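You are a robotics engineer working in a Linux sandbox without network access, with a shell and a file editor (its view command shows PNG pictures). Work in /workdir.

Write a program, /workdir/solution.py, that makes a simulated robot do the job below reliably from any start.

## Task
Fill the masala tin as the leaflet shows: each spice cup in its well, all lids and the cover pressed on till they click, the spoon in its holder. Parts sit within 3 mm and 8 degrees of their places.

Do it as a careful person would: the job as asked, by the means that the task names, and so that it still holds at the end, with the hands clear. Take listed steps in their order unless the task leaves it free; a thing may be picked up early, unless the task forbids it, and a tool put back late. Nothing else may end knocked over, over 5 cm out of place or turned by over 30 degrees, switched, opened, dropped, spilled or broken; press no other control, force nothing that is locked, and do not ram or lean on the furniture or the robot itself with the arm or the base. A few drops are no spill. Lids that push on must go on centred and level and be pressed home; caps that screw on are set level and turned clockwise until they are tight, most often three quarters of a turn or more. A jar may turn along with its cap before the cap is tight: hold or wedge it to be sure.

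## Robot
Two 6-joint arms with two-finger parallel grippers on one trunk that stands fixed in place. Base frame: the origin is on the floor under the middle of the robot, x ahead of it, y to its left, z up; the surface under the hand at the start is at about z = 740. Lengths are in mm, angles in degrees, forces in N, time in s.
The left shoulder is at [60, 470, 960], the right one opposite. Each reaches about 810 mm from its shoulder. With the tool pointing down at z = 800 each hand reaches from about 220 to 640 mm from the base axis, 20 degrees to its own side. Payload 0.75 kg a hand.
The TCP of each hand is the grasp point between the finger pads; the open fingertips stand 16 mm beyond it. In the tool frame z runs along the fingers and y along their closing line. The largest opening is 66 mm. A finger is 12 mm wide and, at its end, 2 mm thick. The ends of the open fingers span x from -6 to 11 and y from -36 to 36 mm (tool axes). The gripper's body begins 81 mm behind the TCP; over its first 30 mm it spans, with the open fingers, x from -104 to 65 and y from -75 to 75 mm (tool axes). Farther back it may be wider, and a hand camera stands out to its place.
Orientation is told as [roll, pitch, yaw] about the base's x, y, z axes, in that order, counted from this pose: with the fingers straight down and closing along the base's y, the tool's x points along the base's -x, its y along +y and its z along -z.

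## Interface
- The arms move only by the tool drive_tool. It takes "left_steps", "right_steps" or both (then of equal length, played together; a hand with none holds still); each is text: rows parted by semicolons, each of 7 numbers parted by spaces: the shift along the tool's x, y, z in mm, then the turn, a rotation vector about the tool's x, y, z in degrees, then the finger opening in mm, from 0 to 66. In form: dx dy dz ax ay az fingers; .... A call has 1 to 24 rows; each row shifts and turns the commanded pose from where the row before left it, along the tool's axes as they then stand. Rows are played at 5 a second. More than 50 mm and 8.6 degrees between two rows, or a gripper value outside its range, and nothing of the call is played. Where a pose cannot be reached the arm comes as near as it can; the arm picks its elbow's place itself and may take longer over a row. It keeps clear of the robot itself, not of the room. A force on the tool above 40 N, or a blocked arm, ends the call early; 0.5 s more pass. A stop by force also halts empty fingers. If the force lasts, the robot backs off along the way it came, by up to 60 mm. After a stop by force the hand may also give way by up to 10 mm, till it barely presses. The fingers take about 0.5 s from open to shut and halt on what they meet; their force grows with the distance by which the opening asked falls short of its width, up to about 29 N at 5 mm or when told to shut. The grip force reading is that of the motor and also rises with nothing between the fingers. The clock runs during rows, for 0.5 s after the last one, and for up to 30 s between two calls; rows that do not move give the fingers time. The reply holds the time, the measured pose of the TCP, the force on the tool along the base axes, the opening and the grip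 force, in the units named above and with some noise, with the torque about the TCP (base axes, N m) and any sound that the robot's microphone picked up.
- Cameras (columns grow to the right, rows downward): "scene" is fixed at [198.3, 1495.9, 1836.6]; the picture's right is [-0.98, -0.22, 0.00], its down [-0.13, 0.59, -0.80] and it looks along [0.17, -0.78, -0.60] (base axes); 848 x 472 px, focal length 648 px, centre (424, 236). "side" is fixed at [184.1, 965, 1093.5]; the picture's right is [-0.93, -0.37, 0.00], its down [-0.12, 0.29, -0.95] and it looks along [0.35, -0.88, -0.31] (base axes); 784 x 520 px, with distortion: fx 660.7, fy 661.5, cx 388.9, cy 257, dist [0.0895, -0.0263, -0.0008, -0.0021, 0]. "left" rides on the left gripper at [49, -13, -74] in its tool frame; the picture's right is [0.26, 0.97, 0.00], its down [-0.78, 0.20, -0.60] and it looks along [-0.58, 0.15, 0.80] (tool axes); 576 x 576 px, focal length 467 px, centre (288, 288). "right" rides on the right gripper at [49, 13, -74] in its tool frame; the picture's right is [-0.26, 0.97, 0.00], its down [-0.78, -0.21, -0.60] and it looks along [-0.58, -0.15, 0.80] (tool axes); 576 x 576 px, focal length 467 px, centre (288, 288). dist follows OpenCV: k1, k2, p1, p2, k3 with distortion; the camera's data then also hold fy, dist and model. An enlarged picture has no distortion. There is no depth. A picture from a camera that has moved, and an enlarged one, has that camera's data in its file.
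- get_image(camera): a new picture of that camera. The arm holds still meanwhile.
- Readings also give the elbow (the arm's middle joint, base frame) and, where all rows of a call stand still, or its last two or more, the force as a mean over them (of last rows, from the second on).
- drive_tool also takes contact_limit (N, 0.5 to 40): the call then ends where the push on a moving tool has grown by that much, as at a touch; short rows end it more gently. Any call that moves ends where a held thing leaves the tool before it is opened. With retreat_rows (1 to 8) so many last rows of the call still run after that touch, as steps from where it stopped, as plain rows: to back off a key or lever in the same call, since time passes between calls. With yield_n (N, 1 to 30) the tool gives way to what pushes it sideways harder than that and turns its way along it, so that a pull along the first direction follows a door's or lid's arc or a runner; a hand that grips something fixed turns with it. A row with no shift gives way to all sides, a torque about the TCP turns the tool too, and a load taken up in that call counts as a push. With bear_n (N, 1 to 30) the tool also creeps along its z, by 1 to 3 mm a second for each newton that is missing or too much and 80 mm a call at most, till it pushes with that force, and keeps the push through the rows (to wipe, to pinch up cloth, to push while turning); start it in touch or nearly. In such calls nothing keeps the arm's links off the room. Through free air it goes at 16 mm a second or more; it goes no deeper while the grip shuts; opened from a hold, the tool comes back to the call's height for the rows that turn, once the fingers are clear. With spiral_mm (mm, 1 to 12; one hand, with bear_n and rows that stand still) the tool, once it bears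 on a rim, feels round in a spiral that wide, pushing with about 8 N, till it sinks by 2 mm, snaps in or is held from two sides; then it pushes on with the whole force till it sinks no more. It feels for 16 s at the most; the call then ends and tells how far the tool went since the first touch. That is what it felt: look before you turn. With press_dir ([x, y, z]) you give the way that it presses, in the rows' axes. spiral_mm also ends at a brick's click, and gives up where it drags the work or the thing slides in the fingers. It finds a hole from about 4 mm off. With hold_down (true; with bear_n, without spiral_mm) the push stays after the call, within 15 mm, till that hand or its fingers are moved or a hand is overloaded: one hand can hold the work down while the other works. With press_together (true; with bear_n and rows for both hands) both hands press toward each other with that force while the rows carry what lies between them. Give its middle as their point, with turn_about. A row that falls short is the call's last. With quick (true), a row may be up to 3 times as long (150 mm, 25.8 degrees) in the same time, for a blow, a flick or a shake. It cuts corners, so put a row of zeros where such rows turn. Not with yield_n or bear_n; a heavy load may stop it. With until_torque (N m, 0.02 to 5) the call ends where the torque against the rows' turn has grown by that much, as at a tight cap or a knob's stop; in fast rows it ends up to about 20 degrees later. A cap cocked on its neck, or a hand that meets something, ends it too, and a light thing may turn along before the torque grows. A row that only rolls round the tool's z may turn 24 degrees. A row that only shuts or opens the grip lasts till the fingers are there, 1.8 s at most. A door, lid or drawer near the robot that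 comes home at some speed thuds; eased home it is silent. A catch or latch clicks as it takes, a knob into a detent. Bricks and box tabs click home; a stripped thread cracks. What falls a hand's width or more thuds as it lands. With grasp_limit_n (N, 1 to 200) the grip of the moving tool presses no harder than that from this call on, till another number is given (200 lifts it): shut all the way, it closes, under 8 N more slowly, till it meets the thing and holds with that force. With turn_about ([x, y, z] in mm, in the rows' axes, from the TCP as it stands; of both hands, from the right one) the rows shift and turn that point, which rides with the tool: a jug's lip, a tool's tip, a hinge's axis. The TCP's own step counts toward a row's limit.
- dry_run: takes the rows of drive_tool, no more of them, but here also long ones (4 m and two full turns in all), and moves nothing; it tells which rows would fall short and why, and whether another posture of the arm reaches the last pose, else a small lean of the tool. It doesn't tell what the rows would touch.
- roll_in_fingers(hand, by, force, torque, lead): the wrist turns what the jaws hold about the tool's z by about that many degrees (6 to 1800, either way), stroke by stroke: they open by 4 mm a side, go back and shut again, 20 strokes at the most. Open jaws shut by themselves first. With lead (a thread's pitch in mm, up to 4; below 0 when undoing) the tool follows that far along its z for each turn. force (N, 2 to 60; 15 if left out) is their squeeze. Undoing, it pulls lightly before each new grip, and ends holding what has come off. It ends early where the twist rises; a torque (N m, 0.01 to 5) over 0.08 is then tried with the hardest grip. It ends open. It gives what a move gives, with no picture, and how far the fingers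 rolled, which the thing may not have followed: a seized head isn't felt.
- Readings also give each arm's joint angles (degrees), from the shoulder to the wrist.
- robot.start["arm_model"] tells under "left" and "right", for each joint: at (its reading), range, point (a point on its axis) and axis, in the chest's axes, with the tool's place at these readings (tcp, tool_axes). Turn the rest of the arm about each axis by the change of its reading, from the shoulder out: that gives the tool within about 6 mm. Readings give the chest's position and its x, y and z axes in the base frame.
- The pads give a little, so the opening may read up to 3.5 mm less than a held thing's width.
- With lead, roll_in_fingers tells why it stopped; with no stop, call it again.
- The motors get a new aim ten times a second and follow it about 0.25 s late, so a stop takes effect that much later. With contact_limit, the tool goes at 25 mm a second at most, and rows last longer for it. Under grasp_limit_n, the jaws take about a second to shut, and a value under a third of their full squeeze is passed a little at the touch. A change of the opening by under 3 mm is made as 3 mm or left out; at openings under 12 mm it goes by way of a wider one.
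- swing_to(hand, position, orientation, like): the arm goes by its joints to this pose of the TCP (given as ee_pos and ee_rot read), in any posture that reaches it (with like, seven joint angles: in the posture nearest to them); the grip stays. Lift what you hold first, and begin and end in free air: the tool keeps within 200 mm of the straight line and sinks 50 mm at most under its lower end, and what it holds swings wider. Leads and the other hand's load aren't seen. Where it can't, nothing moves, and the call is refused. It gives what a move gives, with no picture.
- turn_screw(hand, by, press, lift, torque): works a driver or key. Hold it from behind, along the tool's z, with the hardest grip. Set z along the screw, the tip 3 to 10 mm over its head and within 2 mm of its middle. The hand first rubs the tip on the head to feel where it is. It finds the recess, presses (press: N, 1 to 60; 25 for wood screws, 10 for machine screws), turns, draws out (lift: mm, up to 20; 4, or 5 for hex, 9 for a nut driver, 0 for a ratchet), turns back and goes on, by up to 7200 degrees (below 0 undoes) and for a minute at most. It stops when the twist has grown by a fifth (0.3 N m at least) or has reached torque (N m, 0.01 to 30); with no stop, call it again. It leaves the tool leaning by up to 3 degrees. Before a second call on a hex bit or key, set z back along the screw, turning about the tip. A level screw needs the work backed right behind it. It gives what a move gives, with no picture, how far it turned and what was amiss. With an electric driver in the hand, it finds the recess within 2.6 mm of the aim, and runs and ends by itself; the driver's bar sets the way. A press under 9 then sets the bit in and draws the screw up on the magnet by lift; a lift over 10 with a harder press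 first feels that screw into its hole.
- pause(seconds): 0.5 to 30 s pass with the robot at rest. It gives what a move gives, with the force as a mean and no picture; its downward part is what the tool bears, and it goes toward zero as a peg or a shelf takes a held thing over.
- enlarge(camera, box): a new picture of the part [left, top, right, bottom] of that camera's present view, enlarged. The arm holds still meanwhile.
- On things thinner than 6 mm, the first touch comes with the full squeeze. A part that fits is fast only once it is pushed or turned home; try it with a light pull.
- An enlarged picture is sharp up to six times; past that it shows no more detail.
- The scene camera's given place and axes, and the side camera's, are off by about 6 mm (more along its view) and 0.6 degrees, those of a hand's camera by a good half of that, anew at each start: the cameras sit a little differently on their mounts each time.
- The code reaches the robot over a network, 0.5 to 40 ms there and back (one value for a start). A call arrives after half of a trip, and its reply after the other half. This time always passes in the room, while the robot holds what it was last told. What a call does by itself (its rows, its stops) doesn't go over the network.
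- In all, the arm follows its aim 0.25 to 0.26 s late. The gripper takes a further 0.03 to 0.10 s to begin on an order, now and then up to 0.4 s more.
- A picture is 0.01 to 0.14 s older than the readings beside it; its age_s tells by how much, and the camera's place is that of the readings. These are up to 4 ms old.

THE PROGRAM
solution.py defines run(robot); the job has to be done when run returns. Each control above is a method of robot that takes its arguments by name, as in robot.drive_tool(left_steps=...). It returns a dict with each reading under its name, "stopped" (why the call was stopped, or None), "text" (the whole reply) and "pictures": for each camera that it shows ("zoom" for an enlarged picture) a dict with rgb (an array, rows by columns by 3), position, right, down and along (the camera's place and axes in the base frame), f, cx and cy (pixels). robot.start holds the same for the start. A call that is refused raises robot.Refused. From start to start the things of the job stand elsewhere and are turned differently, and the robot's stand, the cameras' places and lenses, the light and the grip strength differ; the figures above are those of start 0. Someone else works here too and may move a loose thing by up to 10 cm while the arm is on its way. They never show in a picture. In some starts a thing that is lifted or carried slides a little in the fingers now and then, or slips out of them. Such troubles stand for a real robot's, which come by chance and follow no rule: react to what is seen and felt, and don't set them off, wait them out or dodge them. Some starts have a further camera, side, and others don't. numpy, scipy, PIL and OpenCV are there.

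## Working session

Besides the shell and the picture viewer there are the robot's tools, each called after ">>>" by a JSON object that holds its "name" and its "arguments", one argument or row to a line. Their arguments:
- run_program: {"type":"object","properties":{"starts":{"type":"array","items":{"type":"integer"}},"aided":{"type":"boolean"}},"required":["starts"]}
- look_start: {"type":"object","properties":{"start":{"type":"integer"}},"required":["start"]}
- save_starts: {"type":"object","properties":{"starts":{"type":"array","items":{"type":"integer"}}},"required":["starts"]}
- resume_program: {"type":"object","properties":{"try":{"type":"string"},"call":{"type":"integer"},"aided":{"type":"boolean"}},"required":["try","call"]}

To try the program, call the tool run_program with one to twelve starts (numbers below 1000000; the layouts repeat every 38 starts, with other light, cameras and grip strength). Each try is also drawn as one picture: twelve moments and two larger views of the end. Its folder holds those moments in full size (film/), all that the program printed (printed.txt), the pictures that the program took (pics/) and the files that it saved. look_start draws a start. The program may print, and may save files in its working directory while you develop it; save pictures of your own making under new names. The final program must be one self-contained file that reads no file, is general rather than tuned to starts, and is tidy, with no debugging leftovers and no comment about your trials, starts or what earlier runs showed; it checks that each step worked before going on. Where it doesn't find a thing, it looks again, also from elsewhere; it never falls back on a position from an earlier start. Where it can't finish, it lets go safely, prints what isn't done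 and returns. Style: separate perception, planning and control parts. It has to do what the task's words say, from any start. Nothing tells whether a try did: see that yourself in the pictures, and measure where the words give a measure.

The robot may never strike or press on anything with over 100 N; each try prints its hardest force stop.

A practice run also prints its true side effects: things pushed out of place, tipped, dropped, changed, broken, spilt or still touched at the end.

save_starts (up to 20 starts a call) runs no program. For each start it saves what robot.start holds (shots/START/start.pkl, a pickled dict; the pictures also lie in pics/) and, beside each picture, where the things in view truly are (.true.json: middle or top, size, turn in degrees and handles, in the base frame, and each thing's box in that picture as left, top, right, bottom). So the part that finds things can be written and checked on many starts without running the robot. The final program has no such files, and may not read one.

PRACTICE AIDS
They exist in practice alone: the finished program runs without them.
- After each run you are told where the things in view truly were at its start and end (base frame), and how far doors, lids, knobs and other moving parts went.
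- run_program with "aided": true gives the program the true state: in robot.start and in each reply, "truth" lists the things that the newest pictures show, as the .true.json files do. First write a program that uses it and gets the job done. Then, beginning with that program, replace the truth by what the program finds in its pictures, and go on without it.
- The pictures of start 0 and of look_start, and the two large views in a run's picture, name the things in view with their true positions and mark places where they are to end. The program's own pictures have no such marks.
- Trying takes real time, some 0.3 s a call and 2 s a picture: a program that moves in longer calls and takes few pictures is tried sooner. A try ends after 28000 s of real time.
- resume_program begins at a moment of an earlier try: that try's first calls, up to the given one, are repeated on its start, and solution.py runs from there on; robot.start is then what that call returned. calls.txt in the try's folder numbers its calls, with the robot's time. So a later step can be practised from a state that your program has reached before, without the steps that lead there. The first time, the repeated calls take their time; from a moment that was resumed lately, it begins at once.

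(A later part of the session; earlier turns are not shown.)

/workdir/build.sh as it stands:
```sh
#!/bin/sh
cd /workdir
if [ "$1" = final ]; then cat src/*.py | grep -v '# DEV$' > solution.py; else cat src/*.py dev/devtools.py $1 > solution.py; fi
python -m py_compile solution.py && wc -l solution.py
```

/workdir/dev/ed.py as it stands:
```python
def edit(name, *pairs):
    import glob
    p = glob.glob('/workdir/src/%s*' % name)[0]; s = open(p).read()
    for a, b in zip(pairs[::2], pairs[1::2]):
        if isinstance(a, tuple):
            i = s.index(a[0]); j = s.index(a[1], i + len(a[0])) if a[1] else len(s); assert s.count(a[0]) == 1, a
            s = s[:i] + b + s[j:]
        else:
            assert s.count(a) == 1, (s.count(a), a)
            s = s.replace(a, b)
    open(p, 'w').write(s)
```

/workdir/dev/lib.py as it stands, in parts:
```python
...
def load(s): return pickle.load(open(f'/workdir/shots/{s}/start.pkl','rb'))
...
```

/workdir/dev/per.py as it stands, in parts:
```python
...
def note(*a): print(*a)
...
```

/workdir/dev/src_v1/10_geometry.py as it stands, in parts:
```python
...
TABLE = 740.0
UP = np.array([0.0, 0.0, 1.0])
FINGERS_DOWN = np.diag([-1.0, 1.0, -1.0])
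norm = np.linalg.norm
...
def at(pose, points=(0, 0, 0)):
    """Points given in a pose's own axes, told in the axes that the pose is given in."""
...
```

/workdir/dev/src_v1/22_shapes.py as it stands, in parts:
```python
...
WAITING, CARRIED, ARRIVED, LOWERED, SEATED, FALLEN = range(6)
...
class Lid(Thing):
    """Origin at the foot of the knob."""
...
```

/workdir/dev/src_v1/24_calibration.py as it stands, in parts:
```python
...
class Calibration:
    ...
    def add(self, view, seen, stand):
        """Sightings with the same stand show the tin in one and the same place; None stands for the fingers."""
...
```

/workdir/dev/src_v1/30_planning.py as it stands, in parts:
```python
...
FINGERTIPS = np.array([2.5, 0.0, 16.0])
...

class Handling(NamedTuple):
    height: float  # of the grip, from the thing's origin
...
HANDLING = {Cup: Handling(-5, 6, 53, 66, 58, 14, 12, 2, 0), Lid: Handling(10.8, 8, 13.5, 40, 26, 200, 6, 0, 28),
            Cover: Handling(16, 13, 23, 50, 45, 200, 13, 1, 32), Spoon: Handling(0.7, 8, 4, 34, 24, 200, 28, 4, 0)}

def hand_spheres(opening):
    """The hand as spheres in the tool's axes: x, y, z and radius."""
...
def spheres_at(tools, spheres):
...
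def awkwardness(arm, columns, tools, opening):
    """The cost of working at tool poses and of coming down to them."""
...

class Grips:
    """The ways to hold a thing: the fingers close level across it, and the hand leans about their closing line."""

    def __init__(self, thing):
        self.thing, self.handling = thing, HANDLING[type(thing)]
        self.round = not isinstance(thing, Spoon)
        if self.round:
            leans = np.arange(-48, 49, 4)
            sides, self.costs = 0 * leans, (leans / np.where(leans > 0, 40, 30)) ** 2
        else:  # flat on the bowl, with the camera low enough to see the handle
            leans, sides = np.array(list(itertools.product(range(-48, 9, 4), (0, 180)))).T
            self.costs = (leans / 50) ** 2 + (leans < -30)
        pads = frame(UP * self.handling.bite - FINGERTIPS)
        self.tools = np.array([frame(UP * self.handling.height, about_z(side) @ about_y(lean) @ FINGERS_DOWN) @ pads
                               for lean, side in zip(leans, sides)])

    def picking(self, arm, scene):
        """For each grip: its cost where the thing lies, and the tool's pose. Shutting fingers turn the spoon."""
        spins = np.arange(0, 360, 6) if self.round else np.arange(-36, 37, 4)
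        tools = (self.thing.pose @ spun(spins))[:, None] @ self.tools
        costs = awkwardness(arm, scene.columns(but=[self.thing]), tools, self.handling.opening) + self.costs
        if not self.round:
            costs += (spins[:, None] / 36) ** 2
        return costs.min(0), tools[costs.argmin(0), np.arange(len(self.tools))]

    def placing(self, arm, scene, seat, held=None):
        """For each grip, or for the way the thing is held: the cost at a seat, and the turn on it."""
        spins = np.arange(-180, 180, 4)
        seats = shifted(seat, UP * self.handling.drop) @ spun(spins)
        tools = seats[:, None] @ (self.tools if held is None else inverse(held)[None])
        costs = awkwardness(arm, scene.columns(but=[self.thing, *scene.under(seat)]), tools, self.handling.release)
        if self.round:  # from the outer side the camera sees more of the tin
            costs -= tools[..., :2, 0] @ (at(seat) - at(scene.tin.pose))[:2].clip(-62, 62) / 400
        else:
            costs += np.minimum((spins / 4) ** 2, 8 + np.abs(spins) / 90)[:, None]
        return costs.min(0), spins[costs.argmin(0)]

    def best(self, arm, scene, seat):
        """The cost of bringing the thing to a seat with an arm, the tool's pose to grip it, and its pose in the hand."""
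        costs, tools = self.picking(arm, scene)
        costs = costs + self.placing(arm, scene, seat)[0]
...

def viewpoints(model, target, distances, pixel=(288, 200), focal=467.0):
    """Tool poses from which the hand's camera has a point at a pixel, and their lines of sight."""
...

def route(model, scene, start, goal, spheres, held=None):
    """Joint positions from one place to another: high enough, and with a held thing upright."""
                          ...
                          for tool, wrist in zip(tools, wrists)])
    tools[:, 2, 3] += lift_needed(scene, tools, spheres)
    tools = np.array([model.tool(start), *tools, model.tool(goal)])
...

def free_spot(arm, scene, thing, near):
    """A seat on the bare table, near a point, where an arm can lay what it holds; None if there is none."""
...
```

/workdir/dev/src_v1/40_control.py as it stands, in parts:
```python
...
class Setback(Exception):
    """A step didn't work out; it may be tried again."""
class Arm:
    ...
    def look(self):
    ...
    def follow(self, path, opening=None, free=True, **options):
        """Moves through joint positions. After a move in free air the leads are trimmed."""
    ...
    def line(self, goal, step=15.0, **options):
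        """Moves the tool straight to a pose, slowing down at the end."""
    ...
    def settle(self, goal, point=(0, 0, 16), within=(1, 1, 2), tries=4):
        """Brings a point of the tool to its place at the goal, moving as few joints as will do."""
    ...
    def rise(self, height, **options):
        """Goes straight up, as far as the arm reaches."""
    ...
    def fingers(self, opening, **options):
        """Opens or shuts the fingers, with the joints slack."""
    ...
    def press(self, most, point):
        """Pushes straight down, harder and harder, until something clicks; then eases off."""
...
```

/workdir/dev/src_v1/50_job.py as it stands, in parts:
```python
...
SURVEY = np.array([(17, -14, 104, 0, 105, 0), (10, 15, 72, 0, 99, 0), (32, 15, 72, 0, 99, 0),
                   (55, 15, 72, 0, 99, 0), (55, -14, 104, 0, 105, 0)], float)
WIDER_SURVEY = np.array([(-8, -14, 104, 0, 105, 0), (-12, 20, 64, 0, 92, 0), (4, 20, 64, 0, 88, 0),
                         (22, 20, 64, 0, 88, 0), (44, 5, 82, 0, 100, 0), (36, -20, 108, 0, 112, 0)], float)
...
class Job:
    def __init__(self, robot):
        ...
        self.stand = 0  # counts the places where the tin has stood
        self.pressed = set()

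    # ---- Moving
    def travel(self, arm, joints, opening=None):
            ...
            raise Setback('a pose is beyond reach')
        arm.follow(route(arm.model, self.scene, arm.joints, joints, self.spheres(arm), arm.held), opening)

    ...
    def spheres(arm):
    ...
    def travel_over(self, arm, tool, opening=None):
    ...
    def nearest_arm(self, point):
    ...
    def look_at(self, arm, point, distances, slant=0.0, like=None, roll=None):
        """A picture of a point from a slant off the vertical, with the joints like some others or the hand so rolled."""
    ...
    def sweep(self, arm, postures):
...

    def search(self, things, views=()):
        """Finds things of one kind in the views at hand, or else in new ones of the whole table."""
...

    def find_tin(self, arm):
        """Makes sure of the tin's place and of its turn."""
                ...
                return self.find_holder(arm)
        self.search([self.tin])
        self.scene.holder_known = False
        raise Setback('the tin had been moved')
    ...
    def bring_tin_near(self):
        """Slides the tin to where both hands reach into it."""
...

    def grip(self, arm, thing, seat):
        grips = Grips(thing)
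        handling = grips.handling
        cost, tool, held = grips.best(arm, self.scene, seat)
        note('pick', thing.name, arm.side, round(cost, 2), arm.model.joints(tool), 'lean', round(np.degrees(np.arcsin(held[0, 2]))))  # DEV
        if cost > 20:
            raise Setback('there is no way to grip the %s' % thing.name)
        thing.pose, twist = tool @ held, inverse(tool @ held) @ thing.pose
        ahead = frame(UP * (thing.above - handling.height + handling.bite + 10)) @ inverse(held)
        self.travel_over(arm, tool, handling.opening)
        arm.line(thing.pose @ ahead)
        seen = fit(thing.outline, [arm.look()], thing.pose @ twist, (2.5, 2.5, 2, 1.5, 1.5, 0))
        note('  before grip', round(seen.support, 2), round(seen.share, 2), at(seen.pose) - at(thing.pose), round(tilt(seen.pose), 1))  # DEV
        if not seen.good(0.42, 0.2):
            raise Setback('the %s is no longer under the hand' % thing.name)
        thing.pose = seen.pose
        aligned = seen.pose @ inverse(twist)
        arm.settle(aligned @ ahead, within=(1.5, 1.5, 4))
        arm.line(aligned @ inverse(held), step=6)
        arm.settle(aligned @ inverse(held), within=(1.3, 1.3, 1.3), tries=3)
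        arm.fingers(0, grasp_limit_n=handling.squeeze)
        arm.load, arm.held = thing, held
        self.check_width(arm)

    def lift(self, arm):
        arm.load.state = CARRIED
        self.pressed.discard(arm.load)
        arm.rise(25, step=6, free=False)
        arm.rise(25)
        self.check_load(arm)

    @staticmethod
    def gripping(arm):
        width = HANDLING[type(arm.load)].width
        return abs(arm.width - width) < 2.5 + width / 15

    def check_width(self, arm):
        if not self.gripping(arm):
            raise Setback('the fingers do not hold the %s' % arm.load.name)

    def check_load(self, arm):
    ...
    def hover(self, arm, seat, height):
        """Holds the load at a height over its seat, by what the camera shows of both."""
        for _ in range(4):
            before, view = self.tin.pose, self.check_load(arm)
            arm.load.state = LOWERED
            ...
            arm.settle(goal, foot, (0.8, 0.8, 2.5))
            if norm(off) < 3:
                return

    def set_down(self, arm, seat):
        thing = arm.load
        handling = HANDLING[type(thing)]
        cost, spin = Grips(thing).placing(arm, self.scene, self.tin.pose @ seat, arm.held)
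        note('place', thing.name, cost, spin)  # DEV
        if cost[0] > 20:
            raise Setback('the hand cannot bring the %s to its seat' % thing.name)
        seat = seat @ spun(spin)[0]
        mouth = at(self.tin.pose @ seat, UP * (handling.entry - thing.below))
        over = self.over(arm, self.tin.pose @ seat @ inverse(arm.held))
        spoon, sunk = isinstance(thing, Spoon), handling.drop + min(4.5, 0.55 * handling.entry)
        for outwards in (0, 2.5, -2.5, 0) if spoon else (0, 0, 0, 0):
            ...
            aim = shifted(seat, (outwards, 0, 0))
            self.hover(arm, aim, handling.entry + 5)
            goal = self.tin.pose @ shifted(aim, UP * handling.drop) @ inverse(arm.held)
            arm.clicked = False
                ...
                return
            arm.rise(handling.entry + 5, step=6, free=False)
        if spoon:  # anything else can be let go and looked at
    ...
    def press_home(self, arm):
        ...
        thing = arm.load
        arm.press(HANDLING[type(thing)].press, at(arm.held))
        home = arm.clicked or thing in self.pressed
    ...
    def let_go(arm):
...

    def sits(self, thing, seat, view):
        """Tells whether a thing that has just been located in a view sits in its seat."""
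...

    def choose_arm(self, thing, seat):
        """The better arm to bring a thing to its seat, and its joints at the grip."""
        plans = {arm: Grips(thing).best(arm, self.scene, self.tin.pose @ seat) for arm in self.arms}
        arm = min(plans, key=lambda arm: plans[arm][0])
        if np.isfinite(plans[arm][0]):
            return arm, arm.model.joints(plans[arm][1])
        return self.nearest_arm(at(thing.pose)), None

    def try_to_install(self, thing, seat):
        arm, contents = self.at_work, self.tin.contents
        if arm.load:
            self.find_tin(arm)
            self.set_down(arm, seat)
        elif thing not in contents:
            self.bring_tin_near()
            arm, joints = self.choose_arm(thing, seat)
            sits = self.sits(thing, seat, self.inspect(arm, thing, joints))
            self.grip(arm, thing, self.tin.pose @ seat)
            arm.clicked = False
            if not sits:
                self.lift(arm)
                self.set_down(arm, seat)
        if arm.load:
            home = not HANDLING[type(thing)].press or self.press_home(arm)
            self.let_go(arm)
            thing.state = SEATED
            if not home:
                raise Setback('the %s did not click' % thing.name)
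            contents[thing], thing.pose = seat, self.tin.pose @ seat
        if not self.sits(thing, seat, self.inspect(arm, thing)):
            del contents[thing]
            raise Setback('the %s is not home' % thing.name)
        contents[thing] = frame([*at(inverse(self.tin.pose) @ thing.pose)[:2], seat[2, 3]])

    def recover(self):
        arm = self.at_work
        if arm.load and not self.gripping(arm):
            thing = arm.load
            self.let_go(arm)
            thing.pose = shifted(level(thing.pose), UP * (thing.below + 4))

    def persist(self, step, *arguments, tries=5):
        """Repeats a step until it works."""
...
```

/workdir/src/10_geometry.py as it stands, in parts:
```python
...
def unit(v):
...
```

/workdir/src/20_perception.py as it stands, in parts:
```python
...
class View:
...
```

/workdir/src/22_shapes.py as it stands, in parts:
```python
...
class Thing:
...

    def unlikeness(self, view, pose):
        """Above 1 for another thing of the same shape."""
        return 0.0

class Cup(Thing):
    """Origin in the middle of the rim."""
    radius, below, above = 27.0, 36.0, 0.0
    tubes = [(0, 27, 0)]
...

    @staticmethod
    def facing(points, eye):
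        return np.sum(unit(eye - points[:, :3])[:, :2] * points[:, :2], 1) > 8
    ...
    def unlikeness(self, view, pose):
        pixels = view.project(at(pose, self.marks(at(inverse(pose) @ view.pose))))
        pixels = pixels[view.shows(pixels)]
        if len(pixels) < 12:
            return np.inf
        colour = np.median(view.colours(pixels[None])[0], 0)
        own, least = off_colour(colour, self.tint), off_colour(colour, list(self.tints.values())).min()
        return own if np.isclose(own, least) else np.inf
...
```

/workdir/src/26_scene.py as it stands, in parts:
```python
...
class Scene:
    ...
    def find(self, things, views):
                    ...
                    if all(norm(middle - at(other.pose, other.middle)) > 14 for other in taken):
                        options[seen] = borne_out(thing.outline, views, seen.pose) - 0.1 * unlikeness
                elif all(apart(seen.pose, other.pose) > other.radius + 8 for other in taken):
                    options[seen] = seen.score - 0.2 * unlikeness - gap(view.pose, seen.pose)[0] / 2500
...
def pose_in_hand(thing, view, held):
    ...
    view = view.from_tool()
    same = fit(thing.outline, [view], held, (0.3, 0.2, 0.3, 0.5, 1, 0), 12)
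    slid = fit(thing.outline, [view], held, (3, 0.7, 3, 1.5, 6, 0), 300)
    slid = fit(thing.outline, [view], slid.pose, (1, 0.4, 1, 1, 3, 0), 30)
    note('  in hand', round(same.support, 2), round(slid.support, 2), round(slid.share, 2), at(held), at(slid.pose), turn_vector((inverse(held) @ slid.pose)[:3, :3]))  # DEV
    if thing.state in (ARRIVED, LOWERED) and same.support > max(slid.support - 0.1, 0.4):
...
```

View /workdir/dev/v/z.png

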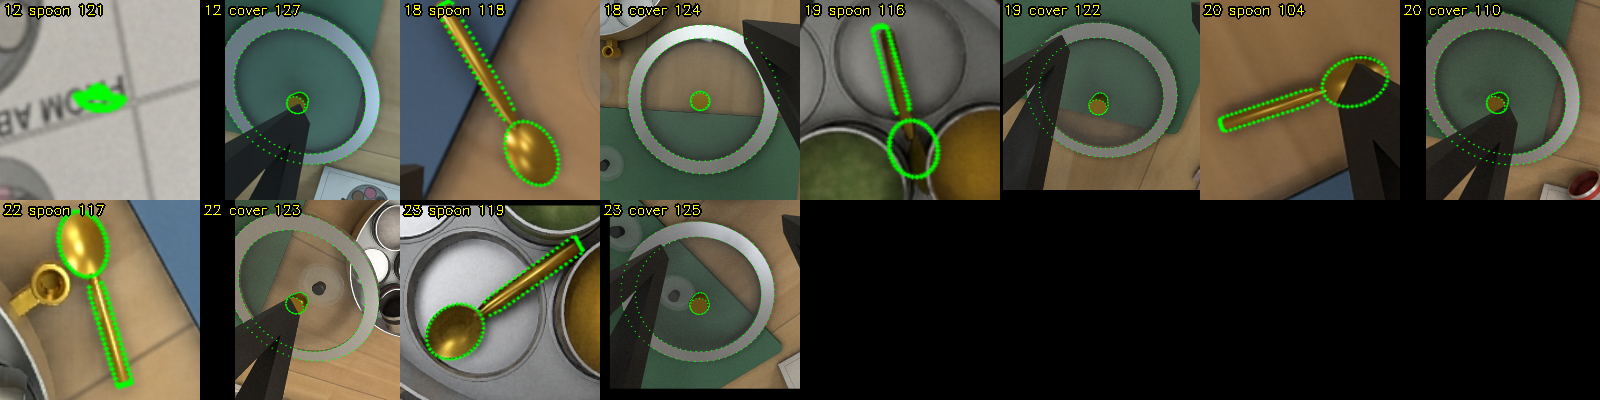

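```bash
cd /workdir/dev && cat > t.py <<'E'
from ed import edit
edit('22', ('    def unlikeness(self, view, pose):\n        """Above', '\n\nclass Cup'), '''    def colour(self, view, pose):
        pixels = view.project(at(pose, self.marks(at(inverse(pose) @ view.pose))))
        pixels = pixels[view.shows(pixels)]
        return np.median(view.colours(pixels[None])[0], 0) if len(pixels) >= 12 else np.zeros(3)

    def unlikeness(self, view, pose):
        """Above 1 for something else with the same outline."""
        return off_colour(self.colour(view, pose), self.tint) / 2.5 if self.state == FALLEN else 0.0
''', ('''        pixels = view.project(at(pose, self.marks(at(inverse(pose) @ view.pose))))
        pixels = pixels[view.shows(pixels)]
        if len''', '        own, least'), '''        colour = self.colour(view, pose)
''')
edit('26', '''                        options[seen] = borne_out(thing.outline, views, seen.pose) - 0.1 * unlikeness
''', '''                        support = borne_out(thing.outline, views, seen.pose)
                        if support > 0.5:
                            options[seen] = support - 0.1 * unlikeness - apart(seen.pose, thing.pose) / 4000
''', '''    same = fit(thing.outline, [view], held, (0.3, 0.2, 0.3, 0.5, 1, 0), 12)
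    slid = fit(thing.outline, [view], held, (3, 0.7, 3, 1.5, 6, 0), 300)
    slid = fit(thing.outline, [view], slid.pose, (1, 0.4, 1, 1, 3, 0), 30)
''', '''    spreads = np.array([(0.3, 0.2, 0.3, 0.5, 1, 0), (3, 0.7, 3, 1.5, 6, 0), (1, 0.4, 1, 1, 3, 0)])
    if abs(held[1, 0]) > 0.7:  # the fingers close along the thing's x
        spreads = spreads[:, [1, 0, 2, 4, 3, 5]]
    same = fit(thing.outline, [view], held, spreads[0], 12)
    slid = fit(thing.outline, [view], held, spreads[1], 300)
    slid = fit(thing.outline, [view], slid.pose, spreads[2], 30)
''')
edit('30', ('class Handling(', 'def hand_spheres'), '''class Hold(NamedTuple):
    """The fingers close across a thing's axis, and the hand leans about their closing line."""
    height: float  # of the grip, from the thing's origin
    bite: float  # how far the fingertips reach past the grip
    width: float  # the opening as it reads while the thing is held
    opening: float  # on the way to the grip
    release: float  # the opening that lets go
    squeeze: float  # N
    leans: tuple = tuple(range(-48, 49, 4))  # off the thing's axis
    sides: tuple = (0,)  # turns about the thing's axis


class Seating(NamedTuple):
    entry: float  # how far the thing sinks from the mouth of its seat
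    drop: float  # how far above its seat it is let go
    press: float  # N at the most, until it clicks


class Plan(NamedTuple):
    cost: float
    tool: np.ndarray  # the tool's pose at the grip
    held: np.ndarray  # the thing's pose in the tool's axes
    hold: Hold
    direct: bool  # or else by way of a free spot on the table, to be gripped anew there


# The first hold of each kind is the usual one; the others are for what has fallen or lies far away.
ALL_ROUND = tuple(range(-164, 165, 4))
HOLDS = {Cup: [Hold(-5, 6, 53, 66, 58, 14), Hold(-18, 6, 53, 66, 66, 14, ALL_ROUND)],
         Lid: [Hold(10.8, 8, 13.5, 40, 26, 200), Hold(-1, 4, 55, 66, 66, 14, ALL_ROUND)],
         Cover: [Hold(16, 13, 23, 50, 45, 200)],
         Spoon: [Hold(0.7, 8, 4, 34, 24, 200, tuple(range(-48, 9, 4)), (0, 180)),
                 Hold(-27, 3, 5.5, 28, 20, 200, (-56, -50, -44, 44, 50, 56), (90, 270))]}
SEATINGS = {Cup: Seating(12, 2, 0), Lid: Seating(6, 0, 28), Cover: Seating(13, 1, 32), Spoon: Seating(28, 4, 0)}
DETOUR = 4.0  # the cost of a second grip
HOPELESS = 25.0


''', ('class Grips:', 'def viewpoints'), '''class Grips:
    """All the grips of one hold on a thing, as poses of the tool in the thing's axes."""

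    def __init__(self, thing, hold=None):
        self.thing, self.hold = thing, hold or HOLDS[type(thing)][0]
        self.round = not isinstance(thing, Spoon)
        self.leans, sides = np.array(list(itertools.product(self.hold.leans, self.hold.sides))).T
        pads = frame(UP * self.hold.bite - FINGERTIPS)
        self.tools = np.array([frame(UP * self.hold.height, about_z(side) @ about_y(lean) @ FINGERS_DOWN) @ pads
                               for lean, side in zip(self.leans, sides)])
        if self.round:
            self.costs = (self.leans / np.where(self.leans > 0, 40, 30)) ** 2
        else:
            self.costs = (self.leans / 50) ** 2 + (self.leans < -30)

    def picking(self, arm, scene):
        """For each grip: its cost where the thing lies, and the tool's pose. Shutting fingers turn the spoon."""
        spins = np.arange(0, 360, 6) if self.round else np.arange(-36, 37, 4)
        tools = (self.thing.pose @ spun(spins))[:, None] @ self.tools
        costs = awkwardness(arm, scene.columns(but=[self.thing]), tools, self.hold.opening)
        costs += (2 * tools[..., 2, 1]) ** 4 + (0 if self.round else (spins[:, None] / 36) ** 2)
        return costs.min(0), tools[costs.argmin(0), np.arange(len(self.tools))]

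    def placing(self, arm, scene, seat, held=None):
        """For each grip, or for the way the thing is held: the cost at a seat, and the turn on it."""
        spins = np.arange(-180, 180, 4 if self.round else 2)
        seats = shifted(seat, UP * SEATINGS[type(self.thing)].drop) @ spun(spins)
        tools = seats[:, None] @ (self.tools if held is None else inverse(held)[None])
        costs = awkwardness(arm, scene.columns(but=[self.thing, *scene.under(seat)]), tools, self.hold.release)
        if self.round:  # from the outer side the camera sees more of the tin
            costs -= tools[..., :2, 0] @ (at(seat) - at(scene.tin.pose))[:2].clip(-62, 62) / 400
        else:
            costs += np.minimum((spins / 2.5) ** 2, 7 + np.abs(spins) / 90)[:, None]
        return costs.min(0) + (self.costs if held is None else 0), spins[costs.argmin(0)]


def plan_grip(arm, scene, thing, seat):
    """The best way for an arm to take a thing towards its seat."""
    plans = []
    for rank, hold in enumerate(HOLDS[type(thing)]):
        grips = Grips(thing, hold)
        picking, tools = grips.picking(arm, scene)
        ways = {}
        if rank == 0 or not grips.round:
            ways[True] = placing = grips.placing(arm, scene, seat)[0]
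        if grips.round:
            ways[False] = DETOUR + rank + min(placing.min(), 5) + np.maximum(np.abs(grips.leans) - 40, 0) / 20
        for direct, onwards in ways.items():
            i = np.argmin(picking + onwards)
            plans.append(Plan(picking[i] + onwards[i], tools[i], inverse(grips.tools[i]), hold, direct))
        if plans[0].cost < DETOUR:
            break
    return min(plans, key=lambda plan: plan.cost)


def approach(thing, plan):
    """The tool's pose over a grip, with the fingertips just clear of the thing."""
    closing = plan.tool[:3, 1]
    way = unit(UP - closing[2] * closing)
    top = np.max((at(thing.pose, thing.body) - at(thing.pose, UP * plan.hold.height)) @ way)
    return shifted(plan.tool, way * (top + plan.hold.bite + 10))


def share_out(arms, scene, lids, seats):
    """For each seat the lid that suits it best, all in all."""
    costs = np.full((len(seats), len(lids)), 1e3)
    for arm in arms:
        picking = np.array([Grips(lid).picking(arm, scene)[0] for lid in lids])
        placing = np.array([Grips(Lid()).placing(arm, scene, seat)[0] for seat in seats])
        costs = np.minimum(costs, np.min(placing[:, None] + picking, -1))
    note('lid costs', costs.round(1))  # DEV
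    return {seat: lids[lid] for seat, lid in zip(*linear_sum_assignment(costs))}


''', ('def route(', '    tools[:, 2, 3] += lift_needed'), '''def route(model, scene, start, goal, spheres, loaded):
    """Joint positions from one place to another: high enough, and without tipping a load more than need be."""
    parts = np.linspace(0, 1, int(np.abs(goal - start).max() / 2) + 3)
    tools = np.array([model.tool(start + (goal - start) * t) for t in parts])
    if loaded:
        ups = np.outer(1 - parts, tools[0, 2, :3]) + np.outer(parts, tools[-1, 2, :3])
        tools = np.array([frame(at(tool, -UP * model.HAND), swing(tool[:3, :3] @ up, UP) @ tool[:3, :3])
                          for tool, up in zip(tools, ups)]) @ frame(UP * model.HAND)
''', ('def free_spot(', None), '''def laying_pose(arm, scene):
    """The tool pose that sets an arm's load on the bare table, as upright as can be or, the spoon, as flat."""
    thing = arm.load
    hands = np.array([frame(axes=about_z(angle) @ about_y(lean) @ FINGERS_DOWN)
                      for angle in range(0, 360, 20) for lean in range(-52, 53, 4)])
    bodies = spheres_at(hands @ arm.held, thing.body)
    hands[:, :3, 3] = -np.c_[bodies[..., :2].mean(1), bodies[..., 2].min(1) - 2]
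    tilts = np.abs([tilt(pose) - 90 * isinstance(thing, Spoon) for pose in hands @ arm.held])
    spots = GRID[::16, ::16].reshape(-1, 3) + UP * TABLE
    room = np.minimum(scene.room_at(spots, but=[thing]), spots[:, 0] - scene.edge) - thing.radius
    costs = np.abs(arm.model.distance(spots) - 400) / 200 + np.maximum(60 - room, 0) / 40
    options = [(np.inf, None)]
    for i in [i for i in np.argsort(costs) if room[i] > 18][:50]:
        tools = shifted(hands, spots[i])
        totals = costs[i] + tilts / 10 + awkwardness(arm, scene.columns(but=[thing]), tools, 66)
        options.append((totals.min(), tools[totals.argmin()]))
    return min(options, key=lambda option: option[0])[1]


''')
edit('50', 'self.spheres(arm), arm.held), opening)', 'self.spheres(arm), bool(arm.load)), opening)',
'''        self.pressed = set()
''', '''        self.plan = None  # of the latest grip
        self.pressed, self.missed = set(), set()
''', ('    def search(self', '    def find_tin'), '''    def look_round(self, things, views):
        """Looks for things of one kind in some views, adding new ones of the whole table while they aren't found."""
        sweeps = itertools.product((WIDER_SURVEY, SURVEY) if len(views) > 4 else (SURVEY, WIDER_SURVEY), self.arms)
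        while not self.scene.find(things, views):
            postures, arm = next(sweeps, (None, None))
            if arm is None:
                return False
            if not arm.load:
                views += self.sweep(arm, postures)
        return True

    def search(self, things, views):
        if not self.look_round(things, views):
            raise Setback('the %s was not found' % things[0].name)

    def inspect(self, arm, thing, like=None):
        """Takes a close look at a thing, and gives the view; if the thing isn't there, looks round for it."""
        slant = 45 if isinstance(thing, Spoon) else 20
        views = []
        for distances, roll in ((thing.close, None), ((330, 380), 0), ((330, 380), 100)):
            view = self.look_at(arm, at(thing.pose, UP * thing.above / 2), distances, slant, like, roll)
            if self.scene.locate(thing, view) or (thing.state != SEATED and self.scene.find([thing], [view])):
                return view
            views.append(view)
        self.tin.contents.pop(thing, None)
        if thing.state != WAITING or not self.look_round([thing], views):
            thing.state = FALLEN
        raise Setback('the %s is not where it was' % thing.name)

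    def seek(self, thing):
        """Finds a thing that may have fallen, looking from new sides until the plainest sighting stays the same."""
        spot = at(level(thing.pose), UP * 20)
        arm = self.nearest_arm(spot)
        views = [self.look_at(arm, spot, (330, 380), 25, roll=roll) for roll in (-100, 100)] + self.sweep(arm, SURVEY)
        self.search([thing], views)
        for rolls in ((-70, 70), (0, 140), (-140, -35), (35, 105)):
            before = at(thing.pose, [thing.middle, thing.middle + UP * 30])
            views += [self.look_at(self.nearest_arm(before[0]), before[0], thing.close, 28, roll=roll) for roll in rolls]
            self.search([thing], views)
            if norm(at(thing.pose, [thing.middle, thing.middle + UP * 30]) - before) < 15:
                return next((view for view in views[:-3:-1] if self.scene.locate(thing, view)), views[-1])
        raise Setback('the %s was not made out' % thing.name)

''', '''        self.search([self.tin])
''', '''        self.search([self.tin], [])
''', ('    def grip(self', '    def check_width'), '''    def grip(self, arm, thing, seat):
        self.plan = plan = plan_grip(arm, self.scene, thing, seat)
        note('pick', thing.name, arm.side, round(plan.cost, 2), arm.model.joints(plan.tool), 'lean', round(np.degrees(np.arctan2(plan.held[0, 2], -plan.held[2, 2]))), plan.hold[:2], plan.direct, 'at', at(thing.pose), round(tilt(thing.pose)))  # DEV
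        if plan.cost > HOPELESS:
            self.miss(thing, 'there is no way to grip the %s')
        ahead, tool = inverse(thing.pose) @ [approach(thing, plan), plan.tool]
        self.travel_over(arm, thing.pose @ ahead, plan.hold.opening)
        arm.line(thing.pose @ ahead)
        spread = (3.5, 3.5, 3.5, 3, 3, 0) if thing.state == FALLEN else (2.5, 2.5, 2, 1.5, 1.5, 0)
        seen = fit(thing.outline, [arm.look()], thing.pose, spread)
        note('  before grip', round(seen.support, 2), round(seen.share, 2), at(seen.pose) - at(thing.pose), round(tilt(seen.pose), 1))  # DEV
        if not seen.good(0.42 if thing.state == WAITING else 0.32, 0.2):
            self.miss(thing, 'the %s is no longer under the hand')
        thing.pose = seen.pose
        arm.settle(thing.pose @ ahead, within=(1.5, 1.5, 4))
        arm.line(thing.pose @ tool, step=6, free=thing.state != FALLEN)
        arm.settle(thing.pose @ tool, within=(1.3, 1.3, 1.3), tries=3)
        arm.fingers(0, grasp_limit_n=plan.hold.squeeze)
        arm.load, arm.held = thing, plan.held
        self.check_width(arm)

    def miss(self, thing, trouble):
        """A thing that is missed twice may not stand as it seems to."""
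        if thing in self.missed:
            thing.state = FALLEN
        self.missed.add(thing)
        raise Setback(trouble % thing.name)

    def lift(self, arm):
        arm.load.state = CARRIED if self.plan.direct else FALLEN
        self.pressed.discard(arm.load)
        arm.rise(25, step=6, free=False)
        arm.rise(25)
        self.check_load(arm)

    def gripping(self, arm):
        width = self.plan.hold.width
        return abs(arm.width - width) < 2.5 + width / 15

''', '''            if norm(off) < 3:
                return
''', '''            if norm(off) < 3:
                return
        raise Setback('the %s does not come to rest over its seat' % arm.load.name)
''', '        for _ in range(4):\n            before, view', '        for _ in range(6):\n            before, view',
('    def set_down(self', '        seat = seat @ spun'), '''    def set_down(self, arm, seat):
        thing = arm.load
        entry, drop, _ = SEATINGS[type(thing)]
        cost, spin = Grips(thing, self.plan.hold).placing(arm, self.scene, self.tin.pose @ seat, arm.held)
        note('place', thing.name, cost, spin)  # DEV
        if not self.plan.direct or cost[0] > self.plan.cost + 3 * DETOUR:
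            self.lay_aside(arm)
            raise Setback('the %s needs another grip' % thing.name)
''', 'UP * (handling.entry - thing.below)', 'UP * (entry - thing.below)', 'handling.drop + min(4.5, 0.55 * handling.entry)', 'drop + min(4.5, 0.55 * entry)',
'aim, handling.entry + 5)', 'aim, entry + 5)', 'UP * handling.drop)', 'UP * drop)', 'arm.rise(handling.entry + 5', 'arm.rise(entry + 5',
'arm.press(HANDLING[', 'arm.press(SEATINGS[', ('    @staticmethod\n    def let_go', '    def sits'), '''    def let_go(self, arm):
        arm.load.pose = arm.tool @ arm.held
        arm.load = arm.held = None
        arm.fingers(self.plan.hold.release)
        arm.rise(30, step=8)

    def lay_aside(self, arm):
        goal = laying_pose(arm, self.scene)
        if goal is None:
            raise Setback('there is no room to lay the %s down' % arm.load.name)
        note('lay', at(goal @ arm.held), round(tilt(goal @ arm.held)))  # DEV
        arm.load.state = FALLEN
        self.travel_over(arm, goal)
        self.check_load(arm)
        lowest = at(goal @ arm.held, arm.load.body)[:, 2].min()
        arm.line(shifted(goal, UP * (TABLE + 1 - lowest)), step=8, free=False)
        self.let_go(arm)

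''', ('    def choose_arm(', '    def persist'), '''    def choose_arm(self, thing, seat):
        """The better arm to bring a thing to its seat, and its joints at the grip."""
        plans = {arm: plan_grip(arm, self.scene, thing, self.tin.pose @ seat) for arm in self.arms}
        arm = min(plans, key=lambda arm: plans[arm].cost)
        if np.isfinite(plans[arm].cost):
            return arm, arm.model.joints(plans[arm].tool)
        return self.nearest_arm(at(thing.pose)), None

    def fetch(self, thing, seat):
        """Brings a thing to its seat, unless it sits there; it is still held if it has to be pressed."""
        if thing.state == FALLEN:
            sits = self.sits(thing, seat, self.seek(thing))
            arm, _ = self.choose_arm(thing, seat)
        else:
            self.bring_tin_near()
            arm, joints = self.choose_arm(thing, seat)
            sits = self.sits(thing, seat, self.inspect(arm, thing, joints))
        if not sits or SEATINGS[type(thing)].press:
            self.grip(arm, thing, self.tin.pose @ seat)
        arm.clicked = False
        if not sits:
            self.lift(arm)
            self.set_down(arm, seat)

    def try_to_install(self, thing, seat):
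        contents = self.tin.contents
        if thing not in contents:
            if self.at_work.load:
                self.find_tin(self.at_work)
                self.set_down(self.at_work, seat)
            else:
                self.fetch(thing, seat)
            home = not SEATINGS[type(thing)].press or self.press_home(self.at_work)
            thing.state = SEATED
            if self.at_work.load:
                self.let_go(self.at_work)
            if not home:
                raise Setback('the %s did not click' % thing.name)
            contents[thing], thing.pose = seat, self.tin.pose @ seat
        if not self.sits(thing, seat, self.inspect(self.at_work, thing)):
            del contents[thing]
            raise Setback('the %s is not home' % thing.name)
        contents[thing] = frame([*at(inverse(self.tin.pose) @ thing.pose)[:2], seat[2, 3]])

    def recover(self):
        """Opens fingers that have lost their load."""
        arm = self.at_work
        if arm.load and not self.gripping(arm):
            arm.load.state = FALLEN
            self.let_go(arm)

''', 'tries=5):', 'tries=9):')
E
python t.py && cd .. && ./build.sh && grep -n "HANDLING\|handling\|free_spot\|\.close" src/*.py; grep -n "self.search(" src/*.py
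```

```text
1858 solution.py
src/50_job.py:99:        for distances, roll in ((thing.close, None), ((330, 380), 0), ((330, 380), 100)):
src/50_job.py:117:            views += [self.look_at(self.nearest_arm(before[0]), before[0], thing.close, 28, roll=roll) for roll in rolls]
src/50_job.py:114:        self.search([thing], views)
src/50_job.py:118:            self.search([thing], views)
src/50_job.py:128:        self.search([self.tin], [])
src/50_job.py:165:        self.search([self.tin], views)
src/50_job.py:175:            self.search(group, views)
```

```bash
cd /workdir/dev && cat > t.py <<'E'
from ed import edit
edit('22', '''    least_support = 0.5

    def __init__''', '''    least_support = 0.5
    close = (170, 200, 240, 300)  # distances for a close look

    def __init__''', '''    tubes = [(0, 102, 0), (0, 12.5, 20.5)]
''', '''    close = (230, 280, 330)
    tubes = [(0, 102, 0), (0, 12.5, 20.5)]
''')
E
python t.py && cat > exp6.py <<'E'

_travel = Job.travel; _seen = set(); _rng = []
_P = {Cup: 0.6, Lid: 0.25, Cover: 0.5, Spoon: 0.8}
def _drop_travel(self, arm, joints, opening=None):
    if not _rng: _rng.append(np.random.default_rng(int(abs(arm.robot.start['left_ee_pos'][0]) * 10)))
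    rng = _rng[0]; thing = arm.load
    if thing and thing not in _seen:
        _seen.add(thing)
        if rng.random() < _P[type(thing)]:
            path = route(arm.model, self.scene, arm.joints, joints, self.spheres(arm), True)
            n = rng.integers(2, max(len(path), 3)); arm.follow(path[:n - 1])
            try: arm.follow(path[n - 1:n + 2], 66)
            except Setback: pass
            note('DROPPED', thing.name, at(arm.tool @ arm.held))
            raise Setback('TEST DROP ' + thing.name)
    _travel(self, arm, joints, opening)
Job.travel = _drop_travel
_print = print
def print(*a, **k):
    if a and a[0] != 'setback:': _print(*a, **k)
E
cd .. && ./build.sh dev/exp6.py
```

```text
1880 solution.py
```

>>> {"name": "run_program", "arguments": {
  "starts": [32,33,35,37,55,26],
  "aided": true
}}

```text
start 32: the program ran to its end; ended at 2406 s after 1101 calls; force stops 2, the hardest at 40 N; side effects: none; picture: runs/023_start32/film.png
truly, at the start (base frame, mm): round spice tin middle [471.0, -91.0, 772.0], turned -97.0 degrees; cardamom cup middle [413.0, 215.0, 766.0], turned -90.0 degrees; turmeric cup middle [308.0, 97.0, 766.0], turned -70.0 degrees; chilli cup middle [592.0, 391.0, 758.0], turned -165.0 degrees; rock salt cup middle [331.0, 228.0, 766.0], turned 108.0 degrees; mustard seed cup middle [413.0, 130.0, 766.0], turned -90.0 degrees; rose petal cup middle [332.0, 396.0, 758.0], turned -34.0 degrees; cumin cup middle [413.0, 300.0, 766.0], turned -90.0 degrees; brass spice spoon middle [581.0, 130.0, 787.0], turned -90.0 degrees; clear cup lid middle [497.0, 215.0, 759.0], turned 90.0 degrees; clear cup lid middle [497.0, 130.0, 759.0], turned 90.0 degrees; clear cup lid middle [551.0, 301.0, 759.0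], turned 4.0 degrees; clear cup lid middle [683.0, 277.0, 751.0], turned -178.0 degrees; clear cup lid middle [363.0, -263.0, 759.0], turned -172.0 degrees; clear cup lid middle [342.0, -388.0, 759.0], turned 84.0 degrees; clear cup lid middle [332.0, -473.0, 759.0], turned 84.0 degrees
truly, at the end (base frame, mm): round spice tin middle [355.0, -43.0, 772.0], turned -92.0 degrees; cardamom cup middle [356.0, -30.0, 762.0], turned -53.0 degrees; turmeric cup middle [384.0, -85.0, 762.0], turned 112.0 degrees; chilli cup middle [416.0, -32.0, 762.0], turned 96.0 degrees; rock salt cup middle [389.0, 22.0, 762.0], turned -29.0 degrees; mustard seed cup middle [327.0, 25.0, 762.0], turned 149.0 degrees; rose petal cup middle [294.0, -27.0, 762.0], turned -4.0 degrees; cumin cup middle [322.0, -82.0, 762.0], turned -8.0 degrees; brass spice spoon middle [369.0, -146.0, 767.0], turned 120.0 degrees; clear cup lid middle [356.0, -30.0, 785.0], turned 75.0 degrees; clear cup lid middle [389.0, 22.0, 785.0], turned -95.0 degrees; clear cup lid middle [327.0, 25.0, 785.0], turned -73.0 degrees; clear cup lid middle [294.0, -27.0, 785.0], turned 57.0 degrees; clear cup lid middle [322.0, -82.0, 785.0], turned -88.0 degrees; clear cup lid middle [384.0, -85.0, 785.0], turned 161.0 degrees; clear cup lid middle [416.0, -32.0, 785.0], turned -98.0 degrees
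solution.py:463: RuntimeWarning: overflow encountered in square
  merits = np.pad(np.exp(-misses[:, ::step, ::step] ** 2), [(0, 0)] + 2 * [(2 * tile, 2 * tile)])
Giving up: the spoon was not made out
Not done: spoon

start 33: the program ran to its end; ended at 2096 s after 903 calls; force stops 0; side effects: none; picture: runs/023_start33/film.png
truly, at the start (base frame, mm): round spice tin middle [505.0, 11.0, 772.0], turned -85.0 degrees; cardamom cup middle [339.0, 350.0, 766.0], turned 90.0 degrees; turmeric cup middle [312.0, 199.0, 766.0], turned -3.0 degrees; chilli cup middle [587.0, 502.0, 758.0], turned -42.0 degrees; rock salt cup middle [491.0, 306.0, 766.0], turned 67.0 degrees; mustard seed cup middle [413.0, 230.0, 766.0], turned -90.0 degrees; rose petal cup middle [430.0, 501.0, 758.0], turned 124.0 degrees; cumin cup middle [413.0, 400.0, 766.0], turned -90.0 degrees; brass spice spoon middle [581.0, 230.0, 787.0], turned -90.0 degrees; clear cup lid middle [312.0, 488.0, 751.0], turned -81.0 degrees; clear cup lid middle [511.0, 180.0, 758.0], turned -5.0 degrees; clear cup lid middle [549.0, 390.0, 759.0], turned -107.0 degrees; clear cup lid middle [581.0, 315.0, 759.0], turned 90.0 degrees; clear cup lid middle [309.0, -155.0, 757.0], turned 40.0 degrees; clear cup lid middle [306.0, -251.0, 759.0], turned -66.0 degrees; clear cup lid middle [342.0, -408.0, 759.0], turned 11.0 degrees
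truly, at the end (base frame, mm): round spice tin middle [349.0, 13.0, 772.0], turned -85.0 degrees; cardamom cup middle [348.0, 26.0, 762.0], turned 117.0 degrees; turmeric cup middle [382.0, -25.0, 762.0], turned 60.0 degrees; chilli cup middle [409.0, 31.0, 762.0], turned -28.0 degrees; rock salt cup middle [374.0, 81.0, 762.0], turned -64.0 degrees; mustard seed cup middle [312.0, 78.0, 762.0], turned 105.0 degrees; rose petal cup middle [286.0, 21.0, 762.0], turned 70.0 degrees; cumin cup middle [321.0, -30.0, 762.0], turned -6.0 degrees; brass spice spoon middle [358.0, -89.0, 787.0], turned -84.0 degrees; clear cup lid middle [409.0, 31.0, 785.0], turned 113.0 degrees; clear cup lid middle [374.0, 81.0, 785.0], turned -153.0 degrees; clear cup lid middle [348.0, 26.0, 785.0], turned 160.0 degrees; clear cup lid middle [312.0, 78.0, 785.0], turned 5.0 degrees; clear cup lid middle [321.0, -30.0, 785.0], turned -21.0 degrees; clear cup lid middle [286.0, 21.0, 785.0], turned -100.0 degrees; clear cup lid middle [382.0, -25.0, 785.0], turned 127.0 degrees
The tin is filled and closed.

start 35: the program ran to its end; ended at 908 s after 248 calls; force stops 0; side effects: none; picture: runs/023_start35/film.png
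truly, at the start (base frame, mm): round spice tin middle [496.0, 3.0, 772.0], turned -97.0 degrees; cardamom cup middle [420.0, 285.0, 766.0], turned -91.0 degrees; turmeric cup middle [280.0, 230.0, 764.0], turned -44.0 degrees; chilli cup middle [389.0, 500.0, 758.0], turned -15.0 degrees; rock salt cup middle [297.0, 454.0, 764.0], turned -118.0 degrees; mustard seed cup middle [403.0, 195.0, 766.0], turned -93.0 degrees; rose petal cup middle [490.0, 497.0, 758.0], turned -84.0 degrees; cumin cup middle [414.0, 368.0, 766.0], turned -65.0 degrees; brass spice spoon middle [581.0, 230.0, 787.0], turned -90.0 degrees; clear cup lid middle [497.0, 315.0, 759.0], turned 90.0 degrees; clear cup lid middle [509.0, 178.0, 757.0], turned -154.0 degrees; clear cup lid middle [658.0, 421.0, 751.0], turned 115.0 degrees; clear cup lid middle [723.0, 282.0, 751.0], turned 101.0 degrees; clear cup lid middle [399.0, -192.0, 759.0], turned 139.0 degrees; clear cup lid middle [343.0, -285.0, 759.0], turned 172.0 degrees; clear cup lid middle [317.0, -424.0, 755.0], turned 169.0 degrees
truly, at the end (base frame, mm): round spice tin middle [346.0, 15.0, 772.0], turned -96.0 degrees; cardamom cup middle [435.0, 141.0, 767.0], turned -41.0 degrees; turmeric cup middle [280.0, 230.0, 764.0], turned -44.0 degrees; chilli cup middle [389.0, 500.0, 758.0], turned -15.0 degrees; rock salt cup middle [297.0, 454.0, 764.0], turned -118.0 degrees; mustard seed cup middle [401.0, 200.0, 766.0], turned -99.0 degrees; rose petal cup middle [490.0, 497.0, 758.0], turned -84.0 degrees; cumin cup middle [414.0, 368.0, 766.0], turned -65.0 degrees; brass spice spoon middle [581.0, 230.0, 787.0], turned -90.0 degrees; clear cup lid middle [497.0, 315.0, 759.0], turned 90.0 degrees; clear cup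 lid middle [509.0, 178.0, 757.0], turned -154.0 degrees; clear cup lid middle [658.0, 421.0, 751.0], turned 115.0 degrees; clear cup lid middle [723.0, 282.0, 751.0], turned 101.0 degrees; clear cup lid middle [399.0, -192.0, 759.0], turned 139.0 degrees; clear cup lid middle [343.0, -285.0, 759.0], turned 172.0 degrees; clear cup lid middle [317.0, -424.0, 755.0], turned 169.0 degrees
Giving up: a pose is beyond reach
Not done: cardamom cup, rock salt cup, chilli cup, turmeric cup, cumin cup, rose petal cup, mustard cup, lid, lid, lid, lid, lid, lid, lid, cover, spoon

start 37: the program ran to its end; ended at 1418 s after 777 calls; force stops 0; side effects: none; picture: runs/023_start37/film.png
truly, at the start (base frame, mm): round spice tin middle [445.0, 4.0, 772.0], turned -172.0 degrees; cardamom cup middle [362.0, 501.0, 758.0], turned -54.0 degrees; turmeric cup middle [298.0, 173.0, 763.0], turned -114.0 degrees; chilli cup middle [497.0, 400.0, 766.0], turned -90.0 degrees; rock salt cup middle [395.0, 409.0, 766.0], turned 3.0 degrees; mustard seed cup middle [388.0, 177.0, 764.0], turned 53.0 degrees; rose petal cup middle [528.0, 498.0, 758.0], turned 12.0 degrees; cumin cup middle [367.0, 314.0, 766.0], turned -59.0 degrees; brass spice spoon middle [581.0, 230.0, 787.0], turned -90.0 degrees; clear cup lid middle [497.0, 315.0, 759.0], turned 90.0 degrees; clear cup lid middle [497.0, 230.0, 759.0], turned 90.0 degrees; clear cup lid middle [581.0, 400.0, 759.0], turned 90.0 degrees; clear cup lid middle [678.0, 341.0, 751.0], turned -9.0 degrees; clear cup lid middle [349.0, -171.0, 759.0], turned 99.0 degrees; clear cup lid middle [316.0, -318.0, 759.0], turned -33.0 degrees; clear cup lid middle [317.0, -430.0, 757.0], turned 26.0 degrees
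truly, at the end (base frame, mm): round spice tin middle [335.0, 20.0, 772.0], turned -172.0 degrees; cardamom cup middle [348.0, 22.0, 762.0], turned -54.0 degrees; turmeric cup middle [300.0, -16.0, 762.0], turned -157.0 degrees; chilli cup middle [356.0, -38.0, 762.0], turned -125.0 degrees; rock salt cup middle [405.0, 0.0, 762.0], turned 158.0 degrees; mustard seed cup middle [396.0, 59.0, 762.0], turned 16.0 degrees; rose petal cup middle [339.0, 82.0, 762.0], turned -139.0 degrees; cumin cup middle [290.0, 44.0, 762.0], turned -60.0 degrees; brass spice spoon middle [232.0, 5.0, 787.0], turned -172.0 degrees; clear cup lid middle [339.0, 82.0, 785.0], turned 19.0 degrees; clear cup lid middle [290.0, 44.0, 785.0], turned 27.0 degrees; clear cup lid middle [348.0, 22.0, 785.0], turned 17.0 degrees; clear cup lid middle [396.0, 59.0, 785.0], turned 107.0 degrees; clear cup lid middle [300.0, -16.0, 785.0], turned 38.0 degrees; clear cup lid middle [405.0, 0.0, 785.0], turned -121.0 degrees; clear cup lid middle [356.0, -38.0, 785.0], turned -175.0 degrees
The tin is filled and closed.

start 55: the program ran to its end; ended at 2160 s after 905 calls; force stops 0; side effects: none; picture: runs/023_start55/film.png
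truly, at the start (base frame, mm): round spice tin middle [455.0, -84.0, 772.0], turned -106.0 degrees; cardamom cup middle [496.0, 216.0, 766.0], turned -55.0 degrees; turmeric cup middle [329.0, 130.0, 766.0], turned -90.0 degrees; chilli cup middle [394.0, 378.0, 758.0], turned -127.0 degrees; rock salt cup middle [300.0, 374.0, 758.0], turned 171.0 degrees; mustard seed cup middle [413.0, 130.0, 766.0], turned -90.0 degrees; rose petal cup middle [329.0, 215.0, 766.0], turned -90.0 degrees; cumin cup middle [413.0, 300.0, 766.0], turned -90.0 degrees; brass spice spoon middle [581.0, 130.0, 787.0], turned -90.0 degrees; clear cup lid middle [522.0, 388.0, 751.0], turned 76.0 degrees; clear cup lid middle [497.0, 130.0, 759.0], turned 90.0 degrees; clear cup lid middle [628.0, 316.0, 757.0], turned 177.0 degrees; clear cup lid middle [614.0, 210.0, 759.0], turned 155.0 degrees; clear cup lid middle [329.0, -290.0, 759.0], turned 90.0 degrees; clear cup lid middle [545.0, -533.0, 751.0], turned 104.0 degrees; clear cup lid middle [306.0, -457.0, 759.0], turned 87.0 degrees
truly, at the end (base frame, mm): round spice tin middle [347.0, -39.0, 772.0], turned -106.0 degrees; cardamom cup middle [350.0, -26.0, 762.0], turned -111.0 degrees; turmeric cup middle [365.0, -87.0, 762.0], turned 99.0 degrees; chilli cup middle [409.0, -44.0, 762.0], turned -31.0 degrees; rock salt cup middle [396.0, 16.0, 762.0], turned 161.0 degrees; mustard seed cup middle [337.0, 33.0, 762.0], turned 161.0 degrees; rose petal cup middle [292.0, -9.0, 762.0], turned -43.0 degrees; cumin cup middle [306.0, -69.0, 762.0], turned 101.0 degrees; brass spice spoon middle [502.0, -12.0, 744.0], turned -113.0 degrees; clear cup lid middle [292.0, -9.0, 785.0], turned 58.0 degrees; clear cup lid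 middle [396.0, 16.0, 785.0], turned 72.0 degrees; clear cup lid middle [350.0, -26.0, 785.0], turned 101.0 degrees; clear cup lid middle [337.0, 33.0, 785.0], turned 82.0 degrees; clear cup lid middle [365.0, -87.0, 785.0], turned 112.0 degrees; clear cup lid middle [306.0, -69.0, 785.0], turned 62.0 degrees; clear cup lid middle [409.0, -44.0, 785.0], turned -138.0 degrees
Giving up: there is no way to grip the spoon
Not done: spoon

start 26: the program ran to its end; ended at 1623 s after 735 calls; force stops 0; side effects: none; picture: runs/023_start26/film.png
truly, at the start (base frame, mm): round spice tin middle [480.0, -8.0, 772.0], turned 11.0 degrees; cardamom cup middle [383.0, 256.0, 766.0], turned 179.0 degrees; turmeric cup middle [282.0, 182.0, 764.0], turned 20.0 degrees; chilli cup middle [497.0, 350.0, 766.0], turned -90.0 degrees; rock salt cup middle [493.0, 259.0, 766.0], turned -172.0 degrees; mustard seed cup middle [413.0, 180.0, 766.0], turned -90.0 degrees; rose petal cup middle [423.0, 445.0, 758.0], turned 137.0 degrees; cumin cup middle [413.0, 350.0, 766.0], turned -90.0 degrees; brass spice spoon middle [581.0, 180.0, 787.0], turned -90.0 degrees; clear cup lid middle [330.0, 457.0, 751.0], turned 31.0 degrees; clear cup lid middle [497.0, 180.0, 759.0], turned 90.0 degrees; clear cup lid middle [596.0, 374.0, 759.0], turned -127.0 degrees; clear cup lid middle [608.0, 250.0, 759.0], turned -110.0 degrees; clear cup lid middle [437.0, -199.0, 759.0], turned -17.0 degrees; clear cup lid middle [332.0, -307.0, 759.0], turned -39.0 degrees; clear cup lid middle [335.0, -434.0, 759.0], turned 167.0 degrees
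truly, at the end (base frame, mm): round spice tin middle [360.0, 30.0, 772.0], turned 13.0 degrees; cardamom cup middle [347.0, 27.0, 762.0], turned 158.0 degrees; turmeric cup middle [393.0, 68.0, 762.0], turned -133.0 degrees; chilli cup middle [333.0, 87.0, 762.0], turned 169.0 degrees; rock salt cup middle [288.0, 45.0, 762.0], turned -151.0 degrees; mustard seed cup middle [302.0, -16.0, 762.0], turned -145.0 degrees; rose petal cup middle [361.0, -33.0, 762.0], turned -32.0 degrees; cumin cup middle [406.0, 9.0, 762.0], turned 157.0 degrees; brass spice spoon middle [493.0, 98.0, 744.0], turned 71.0 degrees; clear cup lid middle [393.0, 68.0, 785.0], turned -96.0 degrees; clear cup lid middle [347.0, 27.0, 785.0], turned 87.0 degrees; clear cup lid middle [302.0, -16.0, 785.0], turned -148.0 degrees; clear cup lid middle [333.0, 87.0, 785.0], turned -128.0 degrees; clear cup lid middle [361.0, -33.0, 785.0], turned -1.0 degrees; clear cup lid middle [288.0, 45.0, 785.0], turned -14.0 degrees; clear cup lid middle [406.0, 9.0, 785.0], turned -33.0 degrees
Giving up: there is no way to grip the spoon
Not done: spoon
```

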